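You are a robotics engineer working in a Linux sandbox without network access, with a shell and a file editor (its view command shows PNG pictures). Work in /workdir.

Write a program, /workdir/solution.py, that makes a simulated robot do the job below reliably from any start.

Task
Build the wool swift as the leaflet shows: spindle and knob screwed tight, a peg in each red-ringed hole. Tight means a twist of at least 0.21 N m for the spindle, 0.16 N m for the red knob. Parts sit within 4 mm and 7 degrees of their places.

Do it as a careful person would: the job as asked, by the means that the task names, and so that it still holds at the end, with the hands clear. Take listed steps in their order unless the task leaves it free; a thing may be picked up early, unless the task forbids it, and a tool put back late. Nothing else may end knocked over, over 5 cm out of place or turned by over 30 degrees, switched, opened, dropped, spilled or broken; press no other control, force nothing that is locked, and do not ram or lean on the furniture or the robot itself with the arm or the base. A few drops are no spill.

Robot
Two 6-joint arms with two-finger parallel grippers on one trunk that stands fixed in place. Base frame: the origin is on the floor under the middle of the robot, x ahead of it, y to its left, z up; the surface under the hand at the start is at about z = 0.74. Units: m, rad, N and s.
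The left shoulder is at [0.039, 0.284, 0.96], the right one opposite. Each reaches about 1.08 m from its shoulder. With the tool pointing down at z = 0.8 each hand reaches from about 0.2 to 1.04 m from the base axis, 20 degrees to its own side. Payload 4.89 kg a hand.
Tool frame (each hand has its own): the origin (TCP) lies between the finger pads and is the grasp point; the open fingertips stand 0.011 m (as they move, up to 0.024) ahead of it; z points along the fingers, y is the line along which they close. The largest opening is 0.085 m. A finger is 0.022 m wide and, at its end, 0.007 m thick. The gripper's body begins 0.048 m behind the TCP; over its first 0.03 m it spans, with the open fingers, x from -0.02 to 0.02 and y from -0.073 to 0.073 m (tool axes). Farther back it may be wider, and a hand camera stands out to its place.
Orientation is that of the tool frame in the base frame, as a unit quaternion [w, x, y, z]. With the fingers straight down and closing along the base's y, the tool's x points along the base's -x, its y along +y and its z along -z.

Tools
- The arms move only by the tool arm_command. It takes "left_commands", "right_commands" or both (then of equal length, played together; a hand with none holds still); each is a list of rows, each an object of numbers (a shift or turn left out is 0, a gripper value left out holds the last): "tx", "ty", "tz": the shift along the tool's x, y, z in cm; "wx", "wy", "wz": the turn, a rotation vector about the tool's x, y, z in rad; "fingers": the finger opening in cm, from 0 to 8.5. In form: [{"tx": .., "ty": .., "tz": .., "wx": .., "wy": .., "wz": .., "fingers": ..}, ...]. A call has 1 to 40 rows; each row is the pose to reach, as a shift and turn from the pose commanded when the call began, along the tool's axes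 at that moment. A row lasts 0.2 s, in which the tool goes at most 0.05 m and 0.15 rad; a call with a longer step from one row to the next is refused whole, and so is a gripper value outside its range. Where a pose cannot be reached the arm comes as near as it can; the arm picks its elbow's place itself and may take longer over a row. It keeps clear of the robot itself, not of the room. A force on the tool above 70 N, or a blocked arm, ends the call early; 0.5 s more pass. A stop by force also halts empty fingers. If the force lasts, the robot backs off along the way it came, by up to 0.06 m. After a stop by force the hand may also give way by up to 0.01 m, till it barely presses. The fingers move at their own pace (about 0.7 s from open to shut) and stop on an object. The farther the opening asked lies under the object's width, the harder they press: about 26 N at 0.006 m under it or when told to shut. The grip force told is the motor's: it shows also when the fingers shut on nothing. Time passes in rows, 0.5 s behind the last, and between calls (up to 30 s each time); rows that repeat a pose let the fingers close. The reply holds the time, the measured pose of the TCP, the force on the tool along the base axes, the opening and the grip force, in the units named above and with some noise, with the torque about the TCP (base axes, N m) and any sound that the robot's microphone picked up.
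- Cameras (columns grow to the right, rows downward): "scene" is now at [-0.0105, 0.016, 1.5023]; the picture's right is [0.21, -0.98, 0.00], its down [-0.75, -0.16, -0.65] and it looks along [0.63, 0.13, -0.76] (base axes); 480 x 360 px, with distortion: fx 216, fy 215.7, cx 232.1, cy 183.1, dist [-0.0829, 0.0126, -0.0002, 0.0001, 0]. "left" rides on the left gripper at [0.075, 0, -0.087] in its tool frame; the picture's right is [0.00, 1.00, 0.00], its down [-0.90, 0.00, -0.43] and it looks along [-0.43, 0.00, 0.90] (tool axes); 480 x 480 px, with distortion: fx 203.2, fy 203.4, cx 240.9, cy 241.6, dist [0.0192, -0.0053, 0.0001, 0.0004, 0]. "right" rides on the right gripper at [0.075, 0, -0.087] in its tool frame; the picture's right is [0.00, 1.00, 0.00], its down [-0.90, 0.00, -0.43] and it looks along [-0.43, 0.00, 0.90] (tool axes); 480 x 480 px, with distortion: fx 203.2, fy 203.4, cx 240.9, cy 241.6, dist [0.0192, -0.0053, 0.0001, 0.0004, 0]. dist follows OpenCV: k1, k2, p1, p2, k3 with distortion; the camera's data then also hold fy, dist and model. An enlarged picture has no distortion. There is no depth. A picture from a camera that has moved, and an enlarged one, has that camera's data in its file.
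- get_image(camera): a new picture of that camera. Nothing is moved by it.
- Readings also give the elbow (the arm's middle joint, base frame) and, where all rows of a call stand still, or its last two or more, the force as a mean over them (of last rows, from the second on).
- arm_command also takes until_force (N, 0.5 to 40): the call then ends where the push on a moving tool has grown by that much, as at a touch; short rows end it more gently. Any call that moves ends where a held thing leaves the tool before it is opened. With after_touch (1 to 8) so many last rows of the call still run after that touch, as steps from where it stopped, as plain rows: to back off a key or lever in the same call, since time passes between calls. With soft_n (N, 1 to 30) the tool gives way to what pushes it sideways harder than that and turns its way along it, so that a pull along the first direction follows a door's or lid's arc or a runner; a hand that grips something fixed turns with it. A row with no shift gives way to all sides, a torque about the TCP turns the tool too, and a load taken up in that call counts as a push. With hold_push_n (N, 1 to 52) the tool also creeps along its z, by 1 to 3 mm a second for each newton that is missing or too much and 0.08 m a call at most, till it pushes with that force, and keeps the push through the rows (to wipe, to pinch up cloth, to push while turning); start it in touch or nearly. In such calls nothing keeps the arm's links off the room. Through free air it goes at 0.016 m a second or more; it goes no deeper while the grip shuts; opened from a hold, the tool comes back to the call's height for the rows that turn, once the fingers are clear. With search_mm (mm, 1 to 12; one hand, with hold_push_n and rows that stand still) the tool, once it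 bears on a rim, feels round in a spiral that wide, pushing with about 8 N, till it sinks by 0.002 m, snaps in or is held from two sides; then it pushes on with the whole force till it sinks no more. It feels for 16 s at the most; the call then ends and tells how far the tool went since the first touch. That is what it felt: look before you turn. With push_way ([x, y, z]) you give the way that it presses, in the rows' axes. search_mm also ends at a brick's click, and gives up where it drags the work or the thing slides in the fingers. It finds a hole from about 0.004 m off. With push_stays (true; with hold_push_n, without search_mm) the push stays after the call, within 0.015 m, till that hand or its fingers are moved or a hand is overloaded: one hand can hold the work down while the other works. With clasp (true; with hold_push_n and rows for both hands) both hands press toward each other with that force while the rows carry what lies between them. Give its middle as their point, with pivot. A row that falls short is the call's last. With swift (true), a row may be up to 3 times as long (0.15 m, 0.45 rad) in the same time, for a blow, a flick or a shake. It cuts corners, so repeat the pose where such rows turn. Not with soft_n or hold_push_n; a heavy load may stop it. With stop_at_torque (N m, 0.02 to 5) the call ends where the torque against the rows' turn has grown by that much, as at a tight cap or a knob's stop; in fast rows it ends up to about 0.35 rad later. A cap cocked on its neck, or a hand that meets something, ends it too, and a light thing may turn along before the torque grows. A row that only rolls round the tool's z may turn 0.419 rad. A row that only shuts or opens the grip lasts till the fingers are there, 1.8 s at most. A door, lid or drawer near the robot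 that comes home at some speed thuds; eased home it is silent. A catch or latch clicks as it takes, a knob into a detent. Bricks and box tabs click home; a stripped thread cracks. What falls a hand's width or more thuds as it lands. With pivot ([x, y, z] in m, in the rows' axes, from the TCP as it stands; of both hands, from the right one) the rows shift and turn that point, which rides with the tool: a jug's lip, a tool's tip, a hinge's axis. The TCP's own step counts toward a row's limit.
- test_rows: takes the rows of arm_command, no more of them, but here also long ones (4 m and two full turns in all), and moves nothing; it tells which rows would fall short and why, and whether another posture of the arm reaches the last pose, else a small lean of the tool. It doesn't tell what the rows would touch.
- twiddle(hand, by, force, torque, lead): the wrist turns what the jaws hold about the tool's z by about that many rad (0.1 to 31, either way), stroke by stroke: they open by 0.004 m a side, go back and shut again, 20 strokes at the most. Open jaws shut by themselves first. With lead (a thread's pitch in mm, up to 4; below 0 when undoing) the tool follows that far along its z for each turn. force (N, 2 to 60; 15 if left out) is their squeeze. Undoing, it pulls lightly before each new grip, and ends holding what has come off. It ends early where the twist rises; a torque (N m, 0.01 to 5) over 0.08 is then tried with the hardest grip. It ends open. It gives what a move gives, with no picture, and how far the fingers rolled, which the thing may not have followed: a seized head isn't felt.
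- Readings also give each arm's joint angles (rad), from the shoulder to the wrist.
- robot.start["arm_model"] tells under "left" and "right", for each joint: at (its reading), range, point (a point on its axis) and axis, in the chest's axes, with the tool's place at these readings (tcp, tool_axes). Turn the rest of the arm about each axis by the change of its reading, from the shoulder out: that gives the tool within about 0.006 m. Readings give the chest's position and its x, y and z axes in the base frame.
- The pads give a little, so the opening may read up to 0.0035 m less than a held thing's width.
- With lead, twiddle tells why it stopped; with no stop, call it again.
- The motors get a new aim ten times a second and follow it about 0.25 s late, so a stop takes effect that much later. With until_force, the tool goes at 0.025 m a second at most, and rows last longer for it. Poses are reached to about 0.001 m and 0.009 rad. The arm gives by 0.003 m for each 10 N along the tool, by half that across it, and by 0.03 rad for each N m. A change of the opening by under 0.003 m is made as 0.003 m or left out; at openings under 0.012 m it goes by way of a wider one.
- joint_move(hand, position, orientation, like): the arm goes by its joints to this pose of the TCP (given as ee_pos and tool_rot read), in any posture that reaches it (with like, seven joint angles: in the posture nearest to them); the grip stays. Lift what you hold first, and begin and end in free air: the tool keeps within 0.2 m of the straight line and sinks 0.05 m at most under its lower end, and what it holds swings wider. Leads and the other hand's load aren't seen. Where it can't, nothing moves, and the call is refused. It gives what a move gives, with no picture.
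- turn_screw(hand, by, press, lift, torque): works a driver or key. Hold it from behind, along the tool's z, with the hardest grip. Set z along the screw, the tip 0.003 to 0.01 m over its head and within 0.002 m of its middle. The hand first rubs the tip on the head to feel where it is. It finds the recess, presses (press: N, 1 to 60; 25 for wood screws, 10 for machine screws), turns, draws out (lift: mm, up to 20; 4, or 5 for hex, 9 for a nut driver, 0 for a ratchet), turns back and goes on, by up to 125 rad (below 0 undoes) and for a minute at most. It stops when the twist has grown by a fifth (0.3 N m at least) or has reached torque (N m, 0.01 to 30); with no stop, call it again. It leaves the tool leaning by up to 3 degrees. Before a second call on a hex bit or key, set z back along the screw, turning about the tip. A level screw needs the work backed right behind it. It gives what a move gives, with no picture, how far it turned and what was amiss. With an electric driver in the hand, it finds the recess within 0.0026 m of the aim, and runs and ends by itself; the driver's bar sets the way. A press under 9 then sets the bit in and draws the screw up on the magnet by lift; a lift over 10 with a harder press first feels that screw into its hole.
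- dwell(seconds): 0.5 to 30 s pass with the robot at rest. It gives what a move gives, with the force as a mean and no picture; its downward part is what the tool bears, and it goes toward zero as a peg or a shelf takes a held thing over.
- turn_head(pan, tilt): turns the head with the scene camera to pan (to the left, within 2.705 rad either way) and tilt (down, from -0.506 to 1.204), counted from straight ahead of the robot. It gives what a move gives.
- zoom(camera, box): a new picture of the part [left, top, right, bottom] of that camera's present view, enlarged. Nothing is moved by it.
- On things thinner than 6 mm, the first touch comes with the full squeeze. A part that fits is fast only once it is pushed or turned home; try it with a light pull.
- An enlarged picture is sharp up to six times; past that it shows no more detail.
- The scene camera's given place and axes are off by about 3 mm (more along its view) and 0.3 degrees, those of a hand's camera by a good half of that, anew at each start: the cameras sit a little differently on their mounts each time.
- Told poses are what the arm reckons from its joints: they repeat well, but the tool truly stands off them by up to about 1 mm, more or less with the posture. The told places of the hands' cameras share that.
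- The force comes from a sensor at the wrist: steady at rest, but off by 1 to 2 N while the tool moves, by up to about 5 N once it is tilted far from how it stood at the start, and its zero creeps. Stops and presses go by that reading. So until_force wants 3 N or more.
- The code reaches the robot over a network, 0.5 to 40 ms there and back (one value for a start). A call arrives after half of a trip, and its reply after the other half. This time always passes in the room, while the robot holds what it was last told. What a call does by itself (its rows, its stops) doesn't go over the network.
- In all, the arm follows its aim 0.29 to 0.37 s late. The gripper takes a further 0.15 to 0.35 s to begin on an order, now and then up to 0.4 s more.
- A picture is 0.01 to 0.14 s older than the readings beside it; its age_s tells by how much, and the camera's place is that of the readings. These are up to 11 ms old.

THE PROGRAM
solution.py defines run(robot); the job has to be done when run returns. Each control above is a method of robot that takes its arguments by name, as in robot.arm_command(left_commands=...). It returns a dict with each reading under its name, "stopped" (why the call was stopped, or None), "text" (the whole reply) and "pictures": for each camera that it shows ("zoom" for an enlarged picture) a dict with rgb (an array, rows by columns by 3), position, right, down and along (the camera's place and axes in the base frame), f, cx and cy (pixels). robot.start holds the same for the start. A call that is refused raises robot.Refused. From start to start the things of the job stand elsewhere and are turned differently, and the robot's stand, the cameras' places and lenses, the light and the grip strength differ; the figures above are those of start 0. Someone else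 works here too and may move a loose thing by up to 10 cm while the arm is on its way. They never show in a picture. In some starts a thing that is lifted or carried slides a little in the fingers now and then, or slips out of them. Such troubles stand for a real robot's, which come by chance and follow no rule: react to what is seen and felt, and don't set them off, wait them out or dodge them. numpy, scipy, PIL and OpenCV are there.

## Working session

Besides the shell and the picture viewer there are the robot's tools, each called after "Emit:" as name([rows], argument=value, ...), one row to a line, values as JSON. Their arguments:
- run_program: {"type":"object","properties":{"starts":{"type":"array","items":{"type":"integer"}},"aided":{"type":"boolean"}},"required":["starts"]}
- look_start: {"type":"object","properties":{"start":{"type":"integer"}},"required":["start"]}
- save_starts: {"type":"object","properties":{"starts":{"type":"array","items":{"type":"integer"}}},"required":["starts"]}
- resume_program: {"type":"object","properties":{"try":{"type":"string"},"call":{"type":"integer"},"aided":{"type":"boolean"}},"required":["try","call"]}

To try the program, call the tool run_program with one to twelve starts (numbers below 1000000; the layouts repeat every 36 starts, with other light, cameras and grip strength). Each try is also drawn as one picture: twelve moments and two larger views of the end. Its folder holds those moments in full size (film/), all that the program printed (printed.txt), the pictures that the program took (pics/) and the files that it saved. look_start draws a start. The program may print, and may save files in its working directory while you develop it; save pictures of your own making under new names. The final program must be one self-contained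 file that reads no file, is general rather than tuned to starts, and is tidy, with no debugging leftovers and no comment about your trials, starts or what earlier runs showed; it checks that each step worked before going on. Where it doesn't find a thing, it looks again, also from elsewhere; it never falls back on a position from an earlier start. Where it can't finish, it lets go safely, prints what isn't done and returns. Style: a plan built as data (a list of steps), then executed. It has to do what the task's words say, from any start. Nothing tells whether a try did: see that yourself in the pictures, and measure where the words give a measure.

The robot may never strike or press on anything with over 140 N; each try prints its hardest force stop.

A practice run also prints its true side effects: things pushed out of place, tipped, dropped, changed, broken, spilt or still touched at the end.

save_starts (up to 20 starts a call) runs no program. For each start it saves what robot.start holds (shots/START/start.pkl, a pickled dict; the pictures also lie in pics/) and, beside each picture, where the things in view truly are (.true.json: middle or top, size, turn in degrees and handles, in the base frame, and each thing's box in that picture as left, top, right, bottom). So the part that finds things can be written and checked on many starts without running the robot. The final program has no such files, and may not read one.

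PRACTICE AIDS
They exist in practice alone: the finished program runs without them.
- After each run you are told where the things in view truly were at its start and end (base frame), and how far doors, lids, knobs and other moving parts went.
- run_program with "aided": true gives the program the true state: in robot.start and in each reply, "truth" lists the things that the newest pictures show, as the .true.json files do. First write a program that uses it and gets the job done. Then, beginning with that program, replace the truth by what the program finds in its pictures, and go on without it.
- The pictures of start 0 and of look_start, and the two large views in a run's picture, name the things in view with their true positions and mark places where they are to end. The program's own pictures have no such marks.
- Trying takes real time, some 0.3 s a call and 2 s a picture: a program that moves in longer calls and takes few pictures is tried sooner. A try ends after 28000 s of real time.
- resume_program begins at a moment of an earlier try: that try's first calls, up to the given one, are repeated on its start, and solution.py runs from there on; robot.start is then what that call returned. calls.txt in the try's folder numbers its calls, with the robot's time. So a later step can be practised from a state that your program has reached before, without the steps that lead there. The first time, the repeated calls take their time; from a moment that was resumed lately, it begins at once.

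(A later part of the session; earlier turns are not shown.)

```bash
cd /workdir && sed -n 1830,2133p solution.py; cat dev/mont.py | head -30; ls runs/044_start22/pics | tr '\n' ' ' | tail -c 3000
```

```text
        centre = marks[0].pose[:3, 3]
        picture = self.close_up(arm, np.r_[self.seat_pose(seat)[:2, 3], centre[2]], 0.065)
        if arm.held:
            self.check_grasp(arm, picture)
        if not self.track(picture, marks, centre, ((4, 2), (4, 20), (12, 12)), cover):
            raise Trouble(f"the {seat.on} is not where it was")
        return picture

    def insert(self, arm, seat, goal):
        """Lowers the held part into its seat, turned as the goal is, and looks again if it does not go in."""
        def tool(height):
            return self.seat_pose(seat, seat.thread + height) @ turn @ inverse(arm.grasp)

        turn = inverse(self.seat_pose(seat, seat.thread)) @ goal
        self.travel(arm, tool(seat.depth + 14))
        for _ in range(3):
            self.find_seat(arm, seat)
            if gap(arm.pose, tool(seat.depth + 14)) > 6 * MM:
                self.travel(arm, tool(seat.depth + 14))
                self.find_seat(arm, seat)
            arm.settle(tool(seat.depth + 5))
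            if self.lower(arm, tool(0), min(2.5, seat.depth / 2) * MM):
                return
            arm.move(tool(seat.depth + 14), step=0.005)
        raise Trouble(f"the {arm.held.name} does not go in")

    def lower(self, arm, goal, slack):
        """Lowers the hand to a goal, coaxing its part on wherever it catches. Tells whether it got down."""
        beside, caught_at, tries = np.zeros(3), np.inf, None
        while beside is not None:
            arm.feel(frame(beside - Z * 3 * MM) @ goal, step=2 * MM)
            arm.check_load()
            height = arm.pose[2, 3] - goal[2, 3]
            if height < slack:
                return True
            if height < caught_at - 1.5 * MM:
                caught_at, tries = height, self.coax(arm, raised(goal, height), beside)
            beside = next(tries, None)
        return False

    @staticmethod
    def coax(arm, caught, beside):
        """Tries to free a part from a rim, and yields where to press next. A tip is lifted and set down close by.
        A bore is rubbed along a star with a light push, so that it passes over the middle of its shaft."""
        if arm.held.kind.has_tip:
            for peck in beside + PECKS:
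                arm.play([frame(peck + Z * 2 * MM) @ caught] * 2)
                yield peck
            return
        for radius, first in ((1.2, 0), (2.2, 0), (1.6, 22)):
            star = [toward(first + 135 * tip) * radius * MM for tip in range(9)] + [beside]
            arm.play([frame(point - Z * 1.2 * MM) @ caught for point in star for _ in range(2)])
            yield beside

    def confirm(self, arm, part, seat):
        """Looks whether a part is in its seat, and counts it as built if so."""
        seated = Part(part.name, part.kind, self.seat_pose(seat, seat.thread))
        picture = self.find_seat(arm, seat, seated.solids())
        goal = seated.pose = self.seat_pose(seat, seat.thread)
        if not self.track(picture, [seated], goal[:3, 3], ((4,),)) or gap(seated.pose, goal) > 2.5 * MM:
            raise Trouble(f"the {part.name} does not sit in its place")
        part.pose, part.built = goal, True

    def clasp(self, arm, tool, hold, name):
        """Comes down on a part that stays where it is, and shuts the fingers."""
        arm.settle(raised(tool, 0.03))
        if arm.feel(tool, step=3 * MM) and gap(arm.pose, tool) > 3 * MM:
            raise Trouble(f"the {arm.side} hand met something on its way to the {name}")
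        arm.rest_moment = arm.moment(self.bench["lower foot"].pose[:3, 3])
        arm.shut_on(hold.width * MM, name)

    def steady(self):
        """The left hand takes the end of a foot, so that the swift cannot turn along."""
        arm, feet = self.left, [self.bench["lower foot"], self.bench["upper foot"]]
        self.travel(arm, raised(self.planner.steadying(arm, feet), 0.05), FOOT_END.opening)
        if not self.track(self.close_up(arm, feet[0].pose[:3, 3], 0.11), feet, feet[0].pose[:3, 3], enough=0.4):
            raise Trouble("the feet are not where they were")
        tool = self.planner.steadying(arm, feet)
        self.travel(arm, raised(tool, 0.035))
        self.holder = arm
        self.clasp(arm, tool, FOOT_END, "foot")

    def clasp_to_turn(self, part, seat, hold, underside, tilts):
        """The right hand takes a screwed part."""
        arm, planned_at = self.right, part.pose[:3, 3]
        tool = self.planner.turning(arm, part, hold, underside, tilts, self.obstacles(arm, part))
        self.travel(arm, raised(tool, self.bench.top_near(part.pose) + 0.04 - tool[2, 3]), hold.opening)
        self.find_seat(arm, seat)
        self.clasp(arm, frame(part.pose[:3, 3] - planned_at) @ tool, hold, part.name)

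    def spin_down(self, part, seat):
        """Spins a part in the right hand's fingers with a light grip, until the twist rises or it should be down.
        Tells whether it is about down."""
        seated = self.seat_pose(seat)[2, 3]
        turns = max((part.pose[2, 3] - seated) / (LEAD * MM) + 0.5, 1.5)
        while turns > 0.05:
            reply = self.link.call("twiddle", hand="right", by=min(turns * 2 * np.pi, 30.0), force=15, lead=LEAD)
            self.right.lose_aim()
            rolled = reply.get("fingers rolled", 0.0) / (2 * np.pi)
            turns -= rolled
            part.pose = raised(part.pose, -min(rolled * LEAD * MM, part.pose[2, 3] - seated))
            if reply["stopped"] or rolled < 0.02:
                break
        return part.pose[2, 3] - seated < 1.5 * MM

    def tighten(self, part, twist):
        """Turns the gripped part in small steps until it resists with well over the twist, or the stroke ends.
        Tells whether it took the twist."""
        arm, centre = self.right, part.pose[:3, 3]
        start, felt, taken = arm.aim, 0.0, 0.0
        for angle in spread(0, STROKE, 3 * DEG)[1:]:
            arm.play([turned_about(start, centre, -Z * angle)])
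            before, felt = felt, arm.moment(centre) - arm.rest_moment
            taken = max(taken, min(before, felt))
            if taken > twist + TWIST_MARGIN:
                break
        return taken > twist + TWIST_MARGIN / 3

    def lay_aside(self, arm):
        """Sets the held part down at a free place; a peg goes back into its hole in the board."""
        part = arm.held
        part.pose = arm.load
        rise = self.bench.top_near(part.pose, part) + 0.015 - part.skin()[:, 2].min()
        arm.move(raised(arm.aim, max(rise, 0.01)), step=0.006)
        if part.kind is not PEG:
            return self.lay(arm, self.planner.aside(arm))
        seat = Seat("parts board", ON_BOARD[part.name][1], 0, 15)
        goal = self.planner.release_at(arm, self.seat_pose(seat))[1]
        if goal is None:
            raise Trouble(f"there is no room to put the {part.name} back")
        self.insert(arm, seat, goal)
        self.let_go(arm)

    def free(self, arm):
        """Empties a hand. Its part is laid aside or, failing that, lowered gently onto what is under it."""
        part = arm.held
        if part and arm.is_loaded and succeeds(self.lay_aside, arm):
            return
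        if arm.held:
            if arm.is_loaded:
                arm.feel(raised(arm.aim, TABLE - 0.01 - carry(arm.load, part.kind.shape.skin)[:, 2].min()))
            part.lose(arm.load)
        self.let_go(arm)

    def recover(self):
        """Frees both hands after a trouble, and looks where the swift now stands. Tells whether they are free."""
        for arm in sorted((self.right, self.left), key=lambda each: each.held is None):
            any(succeeds(self.free, arm) for _ in range(2))
        are_free = not any(arm.open_to for arm in self.arms)
        if are_free and self.bench["lower foot"].built:
            succeeds(self.find_swift)
        return are_free


class Builder(Handler):
    """The skills that the plan's steps call."""

    def survey(self):
        pictures = []
        for views in SURVEYS:
            pictures += self.overview(views)
            missing = self.bench.read_survey(pictures)
            if not missing:
                return
        raise Trouble(f"not found: {', '.join(missing)}")

    def found(self, name):
        """Lays the first part at a site with room for the whole swift."""
        part = self.bench[name]
        site = self.bench.choose_site(self.left, self.right)
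        move = self.fetch(part, lambda: alike(part.kind, site))
        self.lay(move.arm, move.goal)
        if not self.sees(move.arm, part):
            raise Trouble(f"the {name} does not lie where it was put")
        part.built = True

    def calibrate(self, name):
        """Finds how each hand's camera sits, from views of one part with the wrist rolled differently."""
        part = self.bench[name]
        for arm in sorted(self.arms, key=lambda each: gap(each.pose, part.pose)):
            above = arm.overhead(part.pose[:3, 3] + Z * 0.085)
            pictures = []
            for roll in (-135, -45, 45, 135):
                self.travel(arm, above @ spin(Z * roll * DEG), fingers=85 * MM)
                pictures.append(self.close_up(arm, part.pose[:3, 3], 0.11))
            arm.correction = mount_correction(pictures, part.kind.shape, part.pose, self.bench.solids(part))
        if not self.sees(arm, part):
            raise Trouble(f"the {name} is not where it was")

    def fit(self, name, seat):
        """Puts a part in its seat, and checks that it stays there."""
        part = self.bench[name]
        lost_there = part.pose is None and gap_across(part.lost_at, self.seat_pose(seat)) < 0.04
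        if lost_there and succeeds(self.confirm, self.hover(self.seat_pose(seat)), part, seat):
            return
        move = self.fetch(part, lambda: alike(part.kind, self.seat_pose(seat, seat.thread)))
        self.insert(move.arm, seat, move.goal)
        self.let_go(move.arm)
        part.lose(part.pose)
        self.confirm(move.arm, part, seat)

    def screw(self, name, seat, how):
        """Screws a part down and tightens it, while the other hand holds the feet."""
        part, is_tight = self.bench[name], False
        self.steady()
        for _ in range(4):
            self.clasp_to_turn(part, seat, how.spin_hold, how.underside, TILTS[:1])
            is_down = self.spin_down(part, seat)
            self.let_go(self.right)
            if is_down:
                tilts = TILTS[:1] if how.tight_hold is how.spin_hold else TILTS[:5]
                self.clasp_to_turn(part, seat, how.tight_hold, how.underside, tilts)
                is_tight = self.tighten(part, how.twist)
                self.let_go(self.right)
            if is_tight:
                part.pose = self.seat_pose(seat)
                return self.let_go(self.holder)
        raise Trouble(f"the {name} does not get tight")

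    def align(self, name, seat):
        """Turns the swift's arms back to their angle over the feet, if they have spun."""
        bar = self.bench[name]
        on_arms = Seat(name, (0, 0, 0), marks=("pale arm",))
        for _ in range(3):
            arm = self.hover(bar.pose)
            self.find_seat(arm, on_arms)
            error = wrapped(bearing(self.seat_pose(seat)[:3, 0]) - bearing(bar.pose[:3, 0]), np.pi)
            if abs(error) < 3 * DEG:
                return
            arm, tool = self.planner.swinging(bar, error)
            self.travel(arm, raised(tool, 0.035), ARM_SIDE.opening)
            self.clasp(arm, tool, ARM_SIDE, name)
            arm.play([turned_about(tool, bar.pose[:3, 3], Z * angle) for angle in spread(0, error, 1.5 * DEG)])
            self.bench.shift(bar, turned_about(np.eye(4), bar.pose[:3, 3], Z * error))
            self.let_go(arm)
        raise Trouble("the arms do not stay at their angle")

    def withdraw(self):
        for arm in self.arms:
            self.park(arm)


# ---------------------------------------------------------------- the plan

@dataclass(eq=False)
class Step:
    """What is to be done, by which skill, and whether it may change places with the like steps after it."""
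    words: str
    skill: object
    arguments: tuple = ()
    in_any_order: bool = False


def fitting(words, name, seat, in_any_order=False):
    return Step(words, Builder.fit, (name, seat), in_any_order)


BASE = ("upper foot", "spindle")
CROSS = ("dark arm", "spindle")
SPINDLE_SEAT = Seat("upper foot", (0, 0, 20), 0, 13.5, 7.5, ("lower foot",))
ARM_SEAT = Seat("lower foot", (0, 0, 67), 45, 40, 0, BASE)
KNOB_SEAT = Seat("pale arm", (0, 0, 32), 0, 3.7, 7.7, CROSS)
SPINDLE_SCREWING = Screwing(Hold(30, 8, 12), Hold(1.5, 32, 12), -6, 0.21)
KNOB_SCREWING = Screwing(KNOB.holds[0], KNOB.holds[0], -12.5, 0.16)
PLAN = [
    Step("find the parts", Builder.survey),
    Step("lay the lower foot, notch up", Builder.found, ("lower foot",)),
    Step("check the cameras", Builder.calibrate, ("lower foot",)),
    fitting("lay the upper foot across it", "upper foot", Seat("lower foot", (0, 0, 0), 90, 13)),
    fitting("stand the spindle in the feet", "spindle", SPINDLE_SEAT),
    Step("screw the spindle tight", Builder.screw, ("spindle", SPINDLE_SEAT, SPINDLE_SCREWING)),
    fitting("slide on the wooden spacer", "spacer", Seat("lower foot", (0, 0, 38), 0, 71, 0, BASE)),
    fitting("slide on the bearing ring", "bearing ring", Seat("lower foot", (0, 0, 53.5), 0, 49, 0, BASE)),
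    fitting("slide on the dark arm, notch up", "dark arm", ARM_SEAT),
    fitting("lay the pale arm across it", "pale arm", Seat("dark arm", (0, 0, 0), 90, 31, 0, ("spindle",))),
    fitting("slide on the brass collar", "collar", Seat("pale arm", (0, 0, 13.5), 0, 22, 0, CROSS)),
    fitting("set the red knob on the spindle", "knob", KNOB_SEAT),
    Step("screw the knob tight", Builder.screw, ("knob", KNOB_SEAT, KNOB_SCREWING)),
    Step("set the arms between the feet", Builder.align, ("dark arm", ARM_SEAT)),
    fitting("put in peg 1", "peg 1", Seat("dark arm", (RED_RING, 0, 9), 0, 15), in_any_order=True),
    fitting("put in peg 2", "peg 2", Seat("dark arm", (-RED_RING, 0, 9), 0, 15), in_any_order=True),
    fitting("put in peg 3", "peg 3", Seat("pale arm", (RED_RING, 0, 9), 0, 15), in_any_order=True),
    fitting("put in peg 4", "peg 4", Seat("pale arm", (-RED_RING, 0, 9), 0, 15), in_any_order=True),
    Step("check the arms' angle", Builder.align, ("dark arm", ARM_SEAT)),
    Step("move the hands clear", Builder.withdraw),
]
TRIES = 5


def run(robot):
    """Carries out the plan. After a trouble the hands are freed and the step is tried again, if need be later."""
    builder, steps, failures = Builder(robot), list(PLAN), dict.fromkeys(PLAN, 0)
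    while steps:
        step = steps[0]
        if succeeds(step.skill, builder, *step.arguments):
            print(f"Done: {steps.pop(0).words}.")
            continue
        failures[step] += 1
        if not builder.recover() or failures[step] == TRIES:
            succeeds(builder.withdraw)
            print(f"Not done: {'; '.join(each.words for each in steps)}.")
            return
        if step.in_any_order and failures[step] > 1:
            steps.insert(sum(each.in_any_order for each in steps) - 1, steps.pop(0))
import sys
from PIL import Image, ImageDraw
def mont(files,out,cols=3,scale=1.0,label=True):
    ims=[Image.open(f).convert('RGB') for f in files]
    w=int(max(i.width for i in ims)*scale);h=int(max(i.height for i in ims)*scale)
    rows=(len(ims)+cols-1)//cols
    M=Image.new('RGB',(w*cols,h*rows))
    for k,(i,f) in enumerate(zip(ims,files)):
        i=i.resize((int(i.width*scale),int(i.height*scale)),Image.LANCZOS)
        if label:
            d=ImageDraw.Draw(i); t='/'.join(f.split('/')[-3:]); d.rectangle([0,0,6*len(t),11],fill=(0,0,0)); d.text((1,0),t,fill=(255,255,0))
        M.paste(i,((k%cols)*w,(k//cols)*h))
    M.save(out)
if __name__=='__main__':
    mont(sys.argv[4:],sys.argv[1],int(sys.argv[2]),float(sys.argv[3]))
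000_left.json 000_left.png 000_right.json 000_right.png 000_scene.json 000_scene.png 004_zoom.json 004_zoom.png 005_zoom.json 005_zoom.png 007_zoom.json 007_zoom.png 008_zoom.json 008_zoom.png 012_zoom.json 012_zoom.png 013_zoom.json 013_zoom.png 016_zoom.json 016_zoom.png 017_zoom.json 017_zoom.png 022_zoom.json 022_zoom.png 026_zoom.json 026_zoom.png 031_zoom.json 031_zoom.png 036_zoom.json 036_zoom.png 039_zoom.json 039_zoom.png 041_zoom.json 041_zoom.png 044_zoom.json 044_zoom.png 046_zoom.json 046_zoom.png 052_zoom.json 052_zoom.png 055_zoom.json 055_zoom.png 057_zoom.json 057_zoom.png 060_zoom.json 060_zoom.png 061_zoom.json 061_zoom.png 065_zoom.json 065_zoom.png 069_zoom.json 069_zoom.png 074_zoom.json 074_zoom.png 082_zoom.json 082_zoom.png 085_zoom.json 085_zoom.png 088_zoom.json 088_zoom.png 093_zoom.json 093_zoom.png 101_zoom.json 101_zoom.png 103_zoom.json 103_zoom.png 113_zoom.json 113_zoom.png 129_zoom.json 129_zoom.png 172_zoom.json 172_zoom.png 175_zoom.json 175_zoom.png 176_zoom.json 176_zoom.png 178_zoom.json 178_zoom.png 179_zoom.json 179_zoom.png 181_zoom.json 181_zoom.png 184_zoom.json 184_zoom.png 189_zoom.json 189_zoom.png 196_zoom.json 196_zoom.png 200_zoom.json 200_zoom.png 203_zoom.json 203_zoom.png 207_zoom.json 207_zoom.png 215_zoom.json 215_zoom.png 217_zoom.json 217_zoom.png 220_zoom.json 220_zoom.png 224_zoom.json 224_zoom.png 236_zoom.json 236_zoom.png 238_zoom.json 238_zoom.png 241_zoom.json 241_zoom.png 246_zoom.json 246_zoom.png 261_zoom.json 261_zoom.png 270_zoom.json 270_zoom.png 274_zoom.json 274_zoom.png 277_zoom.json 277_zoom.png 281_zoom.json 281_zoom.png 288_zoom.json 288_zoom.png 290_zoom.json 290_zoom.png 294_zoom.json 294_zoom.png 298_zoom.json 298_zoom.png 304_zoom.json 304_zoom.png 307_zoom.json 307_zoom.png 316_zoom.json 316_zoom.png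 328_zoom.json 328_zoom.png 346_zoom.json 346_zoom.png 359_zoom.json 359_zoom.png 362_zoom.json 362_zoom.png 365_zoom.json 365_zoom.png 369_zoom.json 369_zoom.png 376_zoom.json 376_zoom.png 378_zoom.json 378_zoom.png 381_zoom.json 381_zoom.png 386_zoom.json 386_zoom.png 424_zoom.json 424_zoom.png 462_zoom.json 462_zoom.png 464_zoom.json 464_zoom.png 503_zoom.json 503_zoom.png 513_zoom.json 513_zoom.png 514_zoom.json 514_zoom.png 516_zoom.json 516_zoom.png 517_zoom.json 517_zoom.png 520_zoom.json 520_zoom.png 523_zoom.json 523_zoom.png 525_zoom.json 525_zoom.png 526_zoom.json 526_zoom.png 528_zoom.json 528_zoom.png 529_zoom.json 529_zoom.png 532_zoom.json 532_zoom.png 535_zoom.json 535_zoom.png 539_zoom.json 539_zoom.png 545_zoom.json 545_zoom.png 548_zoom.json 548_zoom.png 552_zoom.json 552_zoom.png 574_zoom.json 574_zoom.png 577_zoom.json 577_zoom.png 580_zoom.json 580_zoom.png 585_zoom.json 585_zoom.png 592_zoom.json 592_zoom.png 594_zoom.json 594_zoom.png 597_zoom.json 597_zoom.png 601_zoom.json 601_zoom.png 608_zoom.json 608_zoom.png 610_zoom.json 610_zoom.png 
```

```bash
cd /workdir && P=runs/044_start22/pics; python3 dev/mont.py /tmp/m22.png 4 0.62 $P/376_zoom.png $P/378_zoom.png $P/381_zoom.png $P/386_zoom.png $P/424_zoom.png $P/462_zoom.png $P/464_zoom.png $P/503_zoom.png $P/513_zoom.png $P/514_zoom.png $P/520_zoom.png $P/523_zoom.png; cat dev/mk.sh; cat dev/resume.sh; sed -n 330,470p runs/044_start22/calls.txt | awk '{printf "%s:%s:%s ", $1,$2,substr($4,1,3)}'
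```

```text
#!/bin/bash
cd /workdir; cat src/*.py dev/trace.py "$@" > solution.py; python3 -c "import ast;ast.parse(open('solution.py').read())"
#!/bin/bash
# resume.sh "RUN:CALLS RUN:CALLS" [extra files]
cd /workdir; list="$1"; shift
python3 - $list > /tmp/resume_state.py <<'P'
import sys,pickle,zlib,base64,glob,numpy as np
out=[]
for a in sys.argv[1:]:
    run,c=a.split(':'); d=glob.glob(f'/workdir/runs/{run}')[0]
    st=pickle.load(open(f'{d}/state{c}.pkl','rb'))
    st['start']['pictures']={k:{**v,'rgb':np.zeros_like(v['rgb'])} for k,v in st['start']['pictures'].items()}
    t=[float(l.split()[1]) for l in open(f'{d}/calls.txt') if l.split()[0]==c]
    out.append((t[0],st))
print("import zlib,base64\nRESUMES=pickle.loads(zlib.decompress(base64.b64decode(%r)))"%base64.b64encode(zlib.compress(pickle.dumps(out))))
P
dev/mk.sh /tmp/resume_state.py "$@"
330:1083.2:arm 331:1086.3:arm 332:1087.8:arm 333:1089.8:arm 334:1089.8:zoo 335:1094.9:arm 336:1095.0:zoo 337:1097.9:arm 338:1100.3:arm 339:1100.3:zoo 340:1101.9:arm 341:1104.0:arm 342:1110.5:arm 343:1110.6:zoo 344:1112.3:arm 345:1113.8:arm 346:1115.3:arm 347:1116.9:arm 348:1118.0:arm 349:1119.4:arm 350:1120.5:arm 351:1122.0:arm 352:1123.1:arm 353:1124.6:arm 354:1125.7:arm 355:1127.2:arm 356:1128.3:arm 357:1129.7:arm 358:1130.8:arm 359:1132.2:arm 360:1133.4:arm 361:1134.8:arm 362:1135.9:arm 363:1137.2:arm 364:1138.4:arm 365:1139.8:arm 366:1140.9:arm 367:1142.4:arm 368:1143.5:arm 369:1144.9:arm 370:1146.0:arm 371:1147.5:arm 372:1148.6:arm 373:1150.0:arm 374:1151.1:arm 375:1152.6:arm 376:1153.7:arm 377:1155.1:arm 378:1156.3:arm 379:1157.7:arm 380:1159.5:arm 381:1159.5:zoo 382:1161.2:arm 383:1162.7:arm 384:1164.4:arm 385:1165.5:arm 386:1166.9:arm 387:1168.0:arm 388:1169.5:arm 389:1170.7:arm 390:1172.2:arm 391:1173.3:arm 392:1174.8:arm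 393:1176.0:arm 394:1177.4:arm 395:1178.6:arm 396:1180.0:arm 397:1181.2:arm 398:1182.7:arm 399:1183.8:arm 400:1185.2:arm 401:1186.3:arm 402:1187.8:arm 403:1188.9:arm 404:1190.3:arm 405:1191.5:arm 406:1192.9:arm 407:1194.0:arm 408:1195.5:arm 409:1196.7:arm 410:1198.2:arm 411:1199.3:arm 412:1200.8:arm 413:1201.9:arm 414:1203.4:arm 415:1204.5:arm 416:1206.0:arm 417:1207.7:arm 418:1207.8:zoo 419:1209.9:arm 420:1210.0:zoo 421:1211.7:arm 422:1213.7:arm 423:1214.8:arm 424:1216.2:arm 425:1217.3:arm 426:1218.9:arm 427:1220.2:arm 428:1221.6:arm 429:1222.8:arm 430:1224.2:arm 431:1225.3:arm 432:1226.9:arm 433:1228.0:arm 434:1229.5:arm 435:1230.7:arm 436:1232.1:arm 437:1233.2:arm 438:1234.8:arm 439:1235.9:arm 440:1237.3:arm 441:1238.5:arm 442:1240.0:arm 443:1241.2:arm 444:1242.6:arm 445:1243.7:arm 446:1245.2:arm 447:1246.4:arm 448:1247.8:arm 449:1248.9:arm 450:1250.3:arm 451:1251.4:arm 452:1252.8:arm 453:1254.0:arm 454:1255.5:arm 455:1257.4:arm 456:1258.9:arm 457:1264.8:arm 458:1264.9:zoo 459:1266.5:arm 460:1268.0:arm 461:1269.5:arm 462:1272.8:arm 463:1274.3:arm 464:1276.2:arm 465:1278.0:arm 466:1285.2:arm 467:1289.8:arm 468:1289.9:zoo 469:1289.9:zoo 470:1294.3:arm 
```

View /tmp/m22.png

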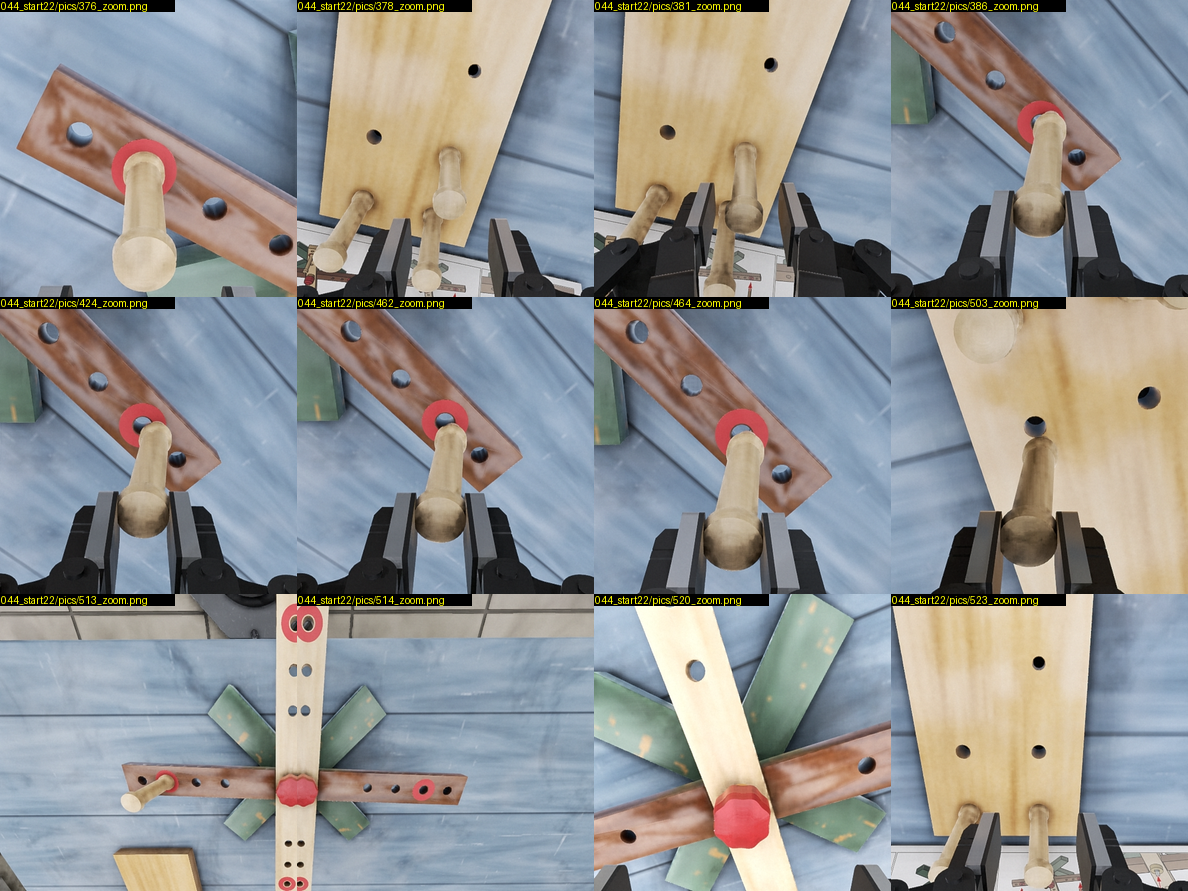

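```bash
cd /workdir && P=runs/044_start22/pics; python3 dev/mont.py /tmp/m22b.png 4 0.62 $P/525_zoom.png $P/526_zoom.png $P/528_zoom.png $P/529_zoom.png $P/532_zoom.png $P/535_zoom.png $P/539_zoom.png $P/545_zoom.png; P=runs/044_start21/pics; ls $P | grep png | tr '\n' ' ' | head -c 1200; sed -n 454,500p runs/044_start22/calls.txt | awk '{printf "%s:%s:%s ", $1,$2,substr($4,1,3)}'
```

```text
000_left.png 000_right.png 000_scene.png 004_zoom.png 005_zoom.png 007_zoom.png 008_zoom.png 012_zoom.png 013_zoom.png 016_zoom.png 017_zoom.png 022_zoom.png 025_zoom.png 031_zoom.png 036_zoom.png 038_zoom.png 041_zoom.png 043_zoom.png 046_zoom.png 052_zoom.png 055_zoom.png 057_zoom.png 060_zoom.png 061_zoom.png 066_zoom.png 069_zoom.png 074_zoom.png 082_zoom.png 085_zoom.png 087_zoom.png 088_zoom.png 091_zoom.png 092_zoom.png 095_zoom.png 099_zoom.png 102_zoom.png 107_zoom.png 132_zoom.png 134_zoom.png 141_zoom.png 158_zoom.png 183_zoom.png 186_zoom.png 190_zoom.png 200_zoom.png 202_zoom.png 205_zoom.png 209_zoom.png 211_zoom.png 223_zoom.png 227_zoom.png 230_zoom.png 234_zoom.png 246_zoom.png 248_zoom.png 251_zoom.png 255_zoom.png 265_zoom.png 268_zoom.png 272_zoom.png 276_zoom.png 283_zoom.png 285_zoom.png 288_zoom.png 293_zoom.png 300_zoom.png 303_zoom.png 310_zoom.png 324_zoom.png 363_zoom.png 374_zoom.png 376_zoom.png 379_zoom.png 383_zoom.png 390_zoom.png 392_zoom.png 396_zoom.png 400_zoom.png 407_zoom.png 409_zoom.png 412_zoom.png 416_zoom.png 423_zoom.png 426_zoom.png 429_zoom.png 433_zoom.png 440_zoom.png 442_zoom.png 454:1255.5:arm 455:1257.4:arm 456:1258.9:arm 457:1264.8:arm 458:1264.9:zoo 459:1266.5:arm 460:1268.0:arm 461:1269.5:arm 462:1272.8:arm 463:1274.3:arm 464:1276.2:arm 465:1278.0:arm 466:1285.2:arm 467:1289.8:arm 468:1289.9:zoo 469:1289.9:zoo 470:1294.3:arm 471:1294.3:zoo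 472:1294.4:zoo 473:1299.0:arm 474:1299.0:zoo 475:1305.2:arm 476:1311.4:arm 477:1311.5:zoo 478:1314.4:arm 479:1314.4:zoo 480:1314.5:zoo 481:1318.9:arm 482:1318.9:zoo 483:1319.0:zoo 484:1336.1:arm 485:1342.3:arm 486:1342.4:zoo 487:1346.6:arm 488:1348.9:arm 489:1349.0:zoo 490:1350.7:arm 491:1352.8:arm 492:1356.7:arm 493:1356.7:zoo 494:1360.4:arm 495:1362.1:arm 496:1364.1:arm 497:1367.5:arm 498:1367.5:zoo 499:1370.0:arm 500:1372.4:arm 
```

View /tmp/m22b.png

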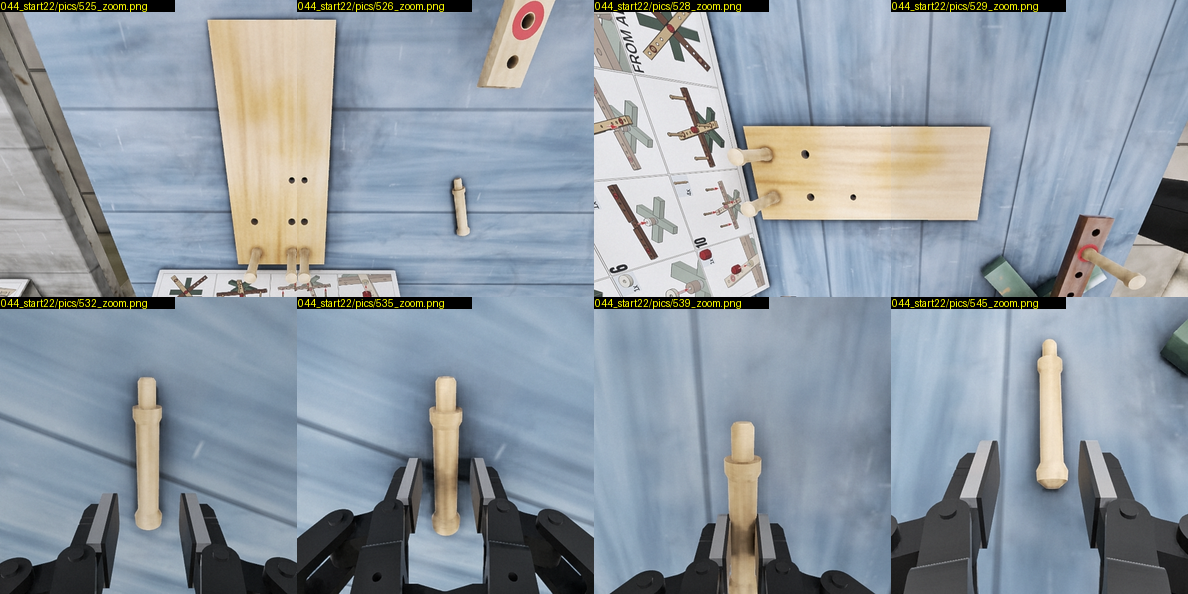

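```bash
cd /workdir && cat dev/off.py | head -60; cat runs/044_start22/pics/386_zoom.json; P=runs/044_start21/pics; python3 dev/mont.py /tmp/m21.png 4 0.62 $P/082_zoom.png $P/085_zoom.png $P/087_zoom.png $P/088_zoom.png $P/091_zoom.png $P/092_zoom.png $P/095_zoom.png $P/099_zoom.png $P/102_zoom.png $P/107_zoom.png $P/132_zoom.png $P/134_zoom.png;  ls runs/044_start23/pics | grep png | tr '\n' ' ' | tail -c 700
```

```text
import glob,pickle,json,sys,time
import numpy as np
np.set_printoptions(precision=4,suppress=True,linewidth=200)
def source():
    return ''.join(open(f).read() for f in sorted(glob.glob('/workdir/src/*.py')))
G={'__name__':'__main__'}
exec(compile(source(),'solution','exec'),G)
globals().update({k:v for k,v in G.items() if not k.startswith('__')})
def truth(s):
    T={}
    for f in glob.glob(f'/workdir/shots/{s}/pics/*.true.json'):
        for t in json.load(open(f))['things']: T[(t['name'],tuple(t['centre']))]=t
    return list(T.values())
def survey(s):
    out=pickle.load(open(f'/workdir/runs/007_start{s}/survey.pkl','rb'))
    return [Picture(d,np.eye(4),[x.moved(p) for x in hand_solids(w)]) for side,d,p,w in out]
STARTS=[1,2,3,4,5,6,8,10,12,14,16,17]
def u8(a): return (np.clip(a,0,1)*255).astype(np.uint8)
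def save(p,im): cv2.imwrite(p,np.ascontiguousarray(im[:,:,::-1]))
def vstack(ims):
    w=max(i.shape[1] for i in ims); return np.vstack([np.pad(i,((0,4),(0,w-i.shape[1]),(0,0))) for i in ims])
def hstack(ims):
    h=max(i.shape[0] for i in ims); return np.hstack([np.pad(i,((0,h-i.shape[0]),(0,4),(0,0))) for i in ims])
def grid(ims,c): return vstack([hstack(ims[i:i+c]) for i in range(0,len(ims),c)])
from PIL import Image
def data_of(run,n):
    f=glob.glob(f'/workdir/runs/{run}*/pics/{n:03d}_zoom.json')[0]
    d=json.load(open(f)); d['rgb']=np.array(Image.open(f[:-5]+'.png').convert('RGB')); return d
def draw(picture,bodies,others=(),k=1.5,base=None):
    im=np.ascontiguousarray(cv2.resize(u8(picture.rgb),None,fx=k,fy=k,interpolation=cv2.INTER_CUBIC)) if base is None else base
    v=EdgeProfiles(picture,bodies,others,MM); off,tr=v.nearest(0.3*MM)
    for px,t in zip(v.pixels,tr): cv2.circle(im,tuple(np.rint(((px+0.5)*k-0.5)*8).astype(int).tolist()),10,(0,255,0) if t>0.25 else (255,0,0),-1,cv2.LINE_AA,3)
    return im
def mm(v): return '('+' '.join(f'{x*1000:.1f}' for x in np.atleast_1d(v))+')'
def dg(v): return '('+' '.join(f'{x/DEG:.2f}' for x in np.atleast_1d(v))+')'
def shot(run,n):
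    d=pickle.load(open(glob.glob(f'/workdir/runs/{run}*/p{n:03d}.pkl')[0],'rb')); t=d['told']
    P=Picture(dict(position=t[:3,3],right=t[:3,0],down=t[:3,1],along=t[:3,2],f=d['focal'],cx=d['centre'][0],cy=d['centre'][1],rgb=cv2.imdecode(d['rgb'],1)),inverse(t)@d['pose'],[s.moved(d['tool']) for s in hand_solids(d['opening'])])
    P.d=d; P.bench=Bench()
    for k,(p,b) in d['parts'].items(): P.bench[k].pose,P.bench[k].built=p,b
    return P
RUNS={int(f.split('start')[1]):f.split('/')[-1] for f in sorted(glob.glob('/workdir/runs/03[0-3]_start*'))}
def shot(run,n):
    d=pickle.load(open((glob.glob(f'/workdir/runs/{run}/p{n:03d}.pkl') or glob.glob(f'/workdir/runs/{run}*/p{n:03d}.pkl'))[0],'rb')); t=d['told']; c=inverse(t)@d['pose']
    P=Picture(dict(position=t[:3,3],right=t[:3,0],down=t[:3,1],along=t[:3,2],f=d['focal'],cx=d['centre'][0],cy=d['centre'][1],rgb=cv2.imdecode(d['rgb'],1)),None if np.allclose(d['pose'],t) else c,[s.moved(d['tool']) for s in hand_solids(d['opening'])])
    P.d=d; P.bench=Bench()
    for k,(p,b) in d['parts'].items(): P.bench[k].pose,P.bench[k].built=p,b
    return P
{"position": [0.4609, 0.2136, 1.029], "right": [-0.7015, 0.7127, -0.0012], "down": [0.6442, 0.6348, 0.4265], "along": [0.3047, 0.2985, -0.9045], "f": 613.4, "cx": 241.8, "cy": 257.6, "age_s": 0.029}5_zoom.png 208_zoom.png 211_zoom.png 215_zoom.png 224_zoom.png 227_zoom.png 230_zoom.png 234_zoom.png 242_zoom.png 244_zoom.png 247_zoom.png 251_zoom.png 261_zoom.png 264_zoom.png 271_zoom.png 284_zoom.png 299_zoom.png 311_zoom.png 314_zoom.png 317_zoom.png 320_zoom.png 321_zoom.png 323_zoom.png 324_zoom.png 327_zoom.png 330_zoom.png 334_zoom.png 341_zoom.png 343_zoom.png 346_zoom.png 350_zoom.png 352_zoom.png 366_zoom.png 368_zoom.png 371_zoom.png 374_zoom.png 375_zoom.png 377_zoom.png 378_zoom.png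 380_zoom.png 383_zoom.png 388_zoom.png 395_zoom.png 397_zoom.png 400_zoom.png 403_zoom.png 404_zoom.png 406_zoom.png 407_zoom.png 410_zoom.png 413_zoom.png 417_zoom.png 424_zoom.png 426_zoom.png 
```

View /tmp/m21.png

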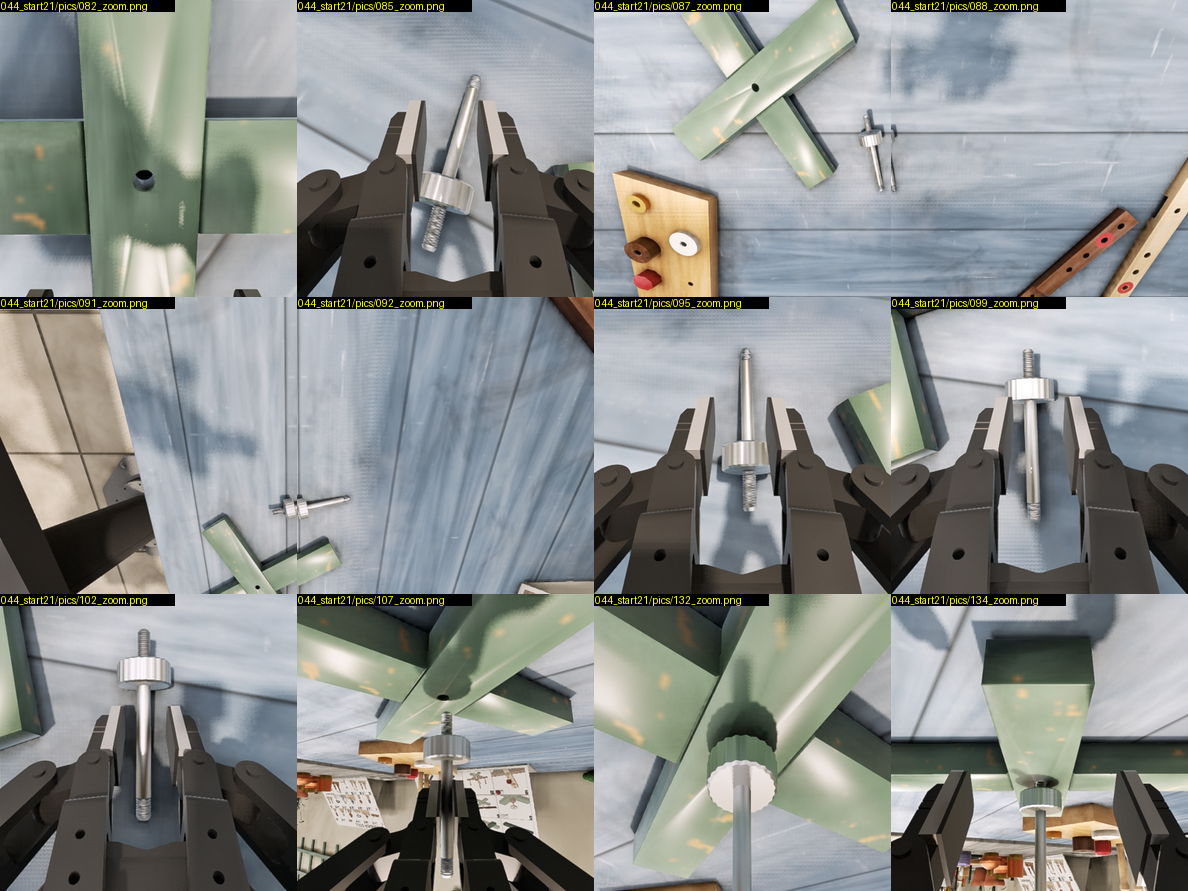

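```bash
cd /workdir && P=runs/044_start23/pics; python3 dev/mont.py /tmp/m23.png 4 0.62 $P/314_zoom.png $P/317_zoom.png $P/327_zoom.png $P/330_zoom.png $P/343_zoom.png $P/346_zoom.png $P/368_zoom.png $P/371_zoom.png $P/380_zoom.png $P/383_zoom.png $P/397_zoom.png $P/400_zoom.png; sed -n 270,300p runs/044_start23/calls.txt | awk '{printf "%s:%s:%s ", $1,$2,substr($4,1,3)}'
```

```text
270:928.4:zoo 271:934.4:arm 272:939.1:arm 273:939.1:zoo 274:941.9:arm 275:944.1:arm 276:944.1:zoo 277:945.9:arm 278:948.5:arm 279:948.5:zoo 280:948.5:zoo 281:952.8:arm 282:952.8:zoo 283:952.8:zoo 284:966.6:arm 285:966.6:zoo 286:969.4:arm 287:971.6:arm 288:971.6:zoo 289:973.0:arm 290:975.0:arm 291:983.8:arm 292:983.8:zoo 293:985.4:arm 294:986.8:arm 295:988.1:arm 296:991.1:arm 297:992.5:arm 298:994.3:arm 299:994.3:zoo 300:1000.2:arm 
```

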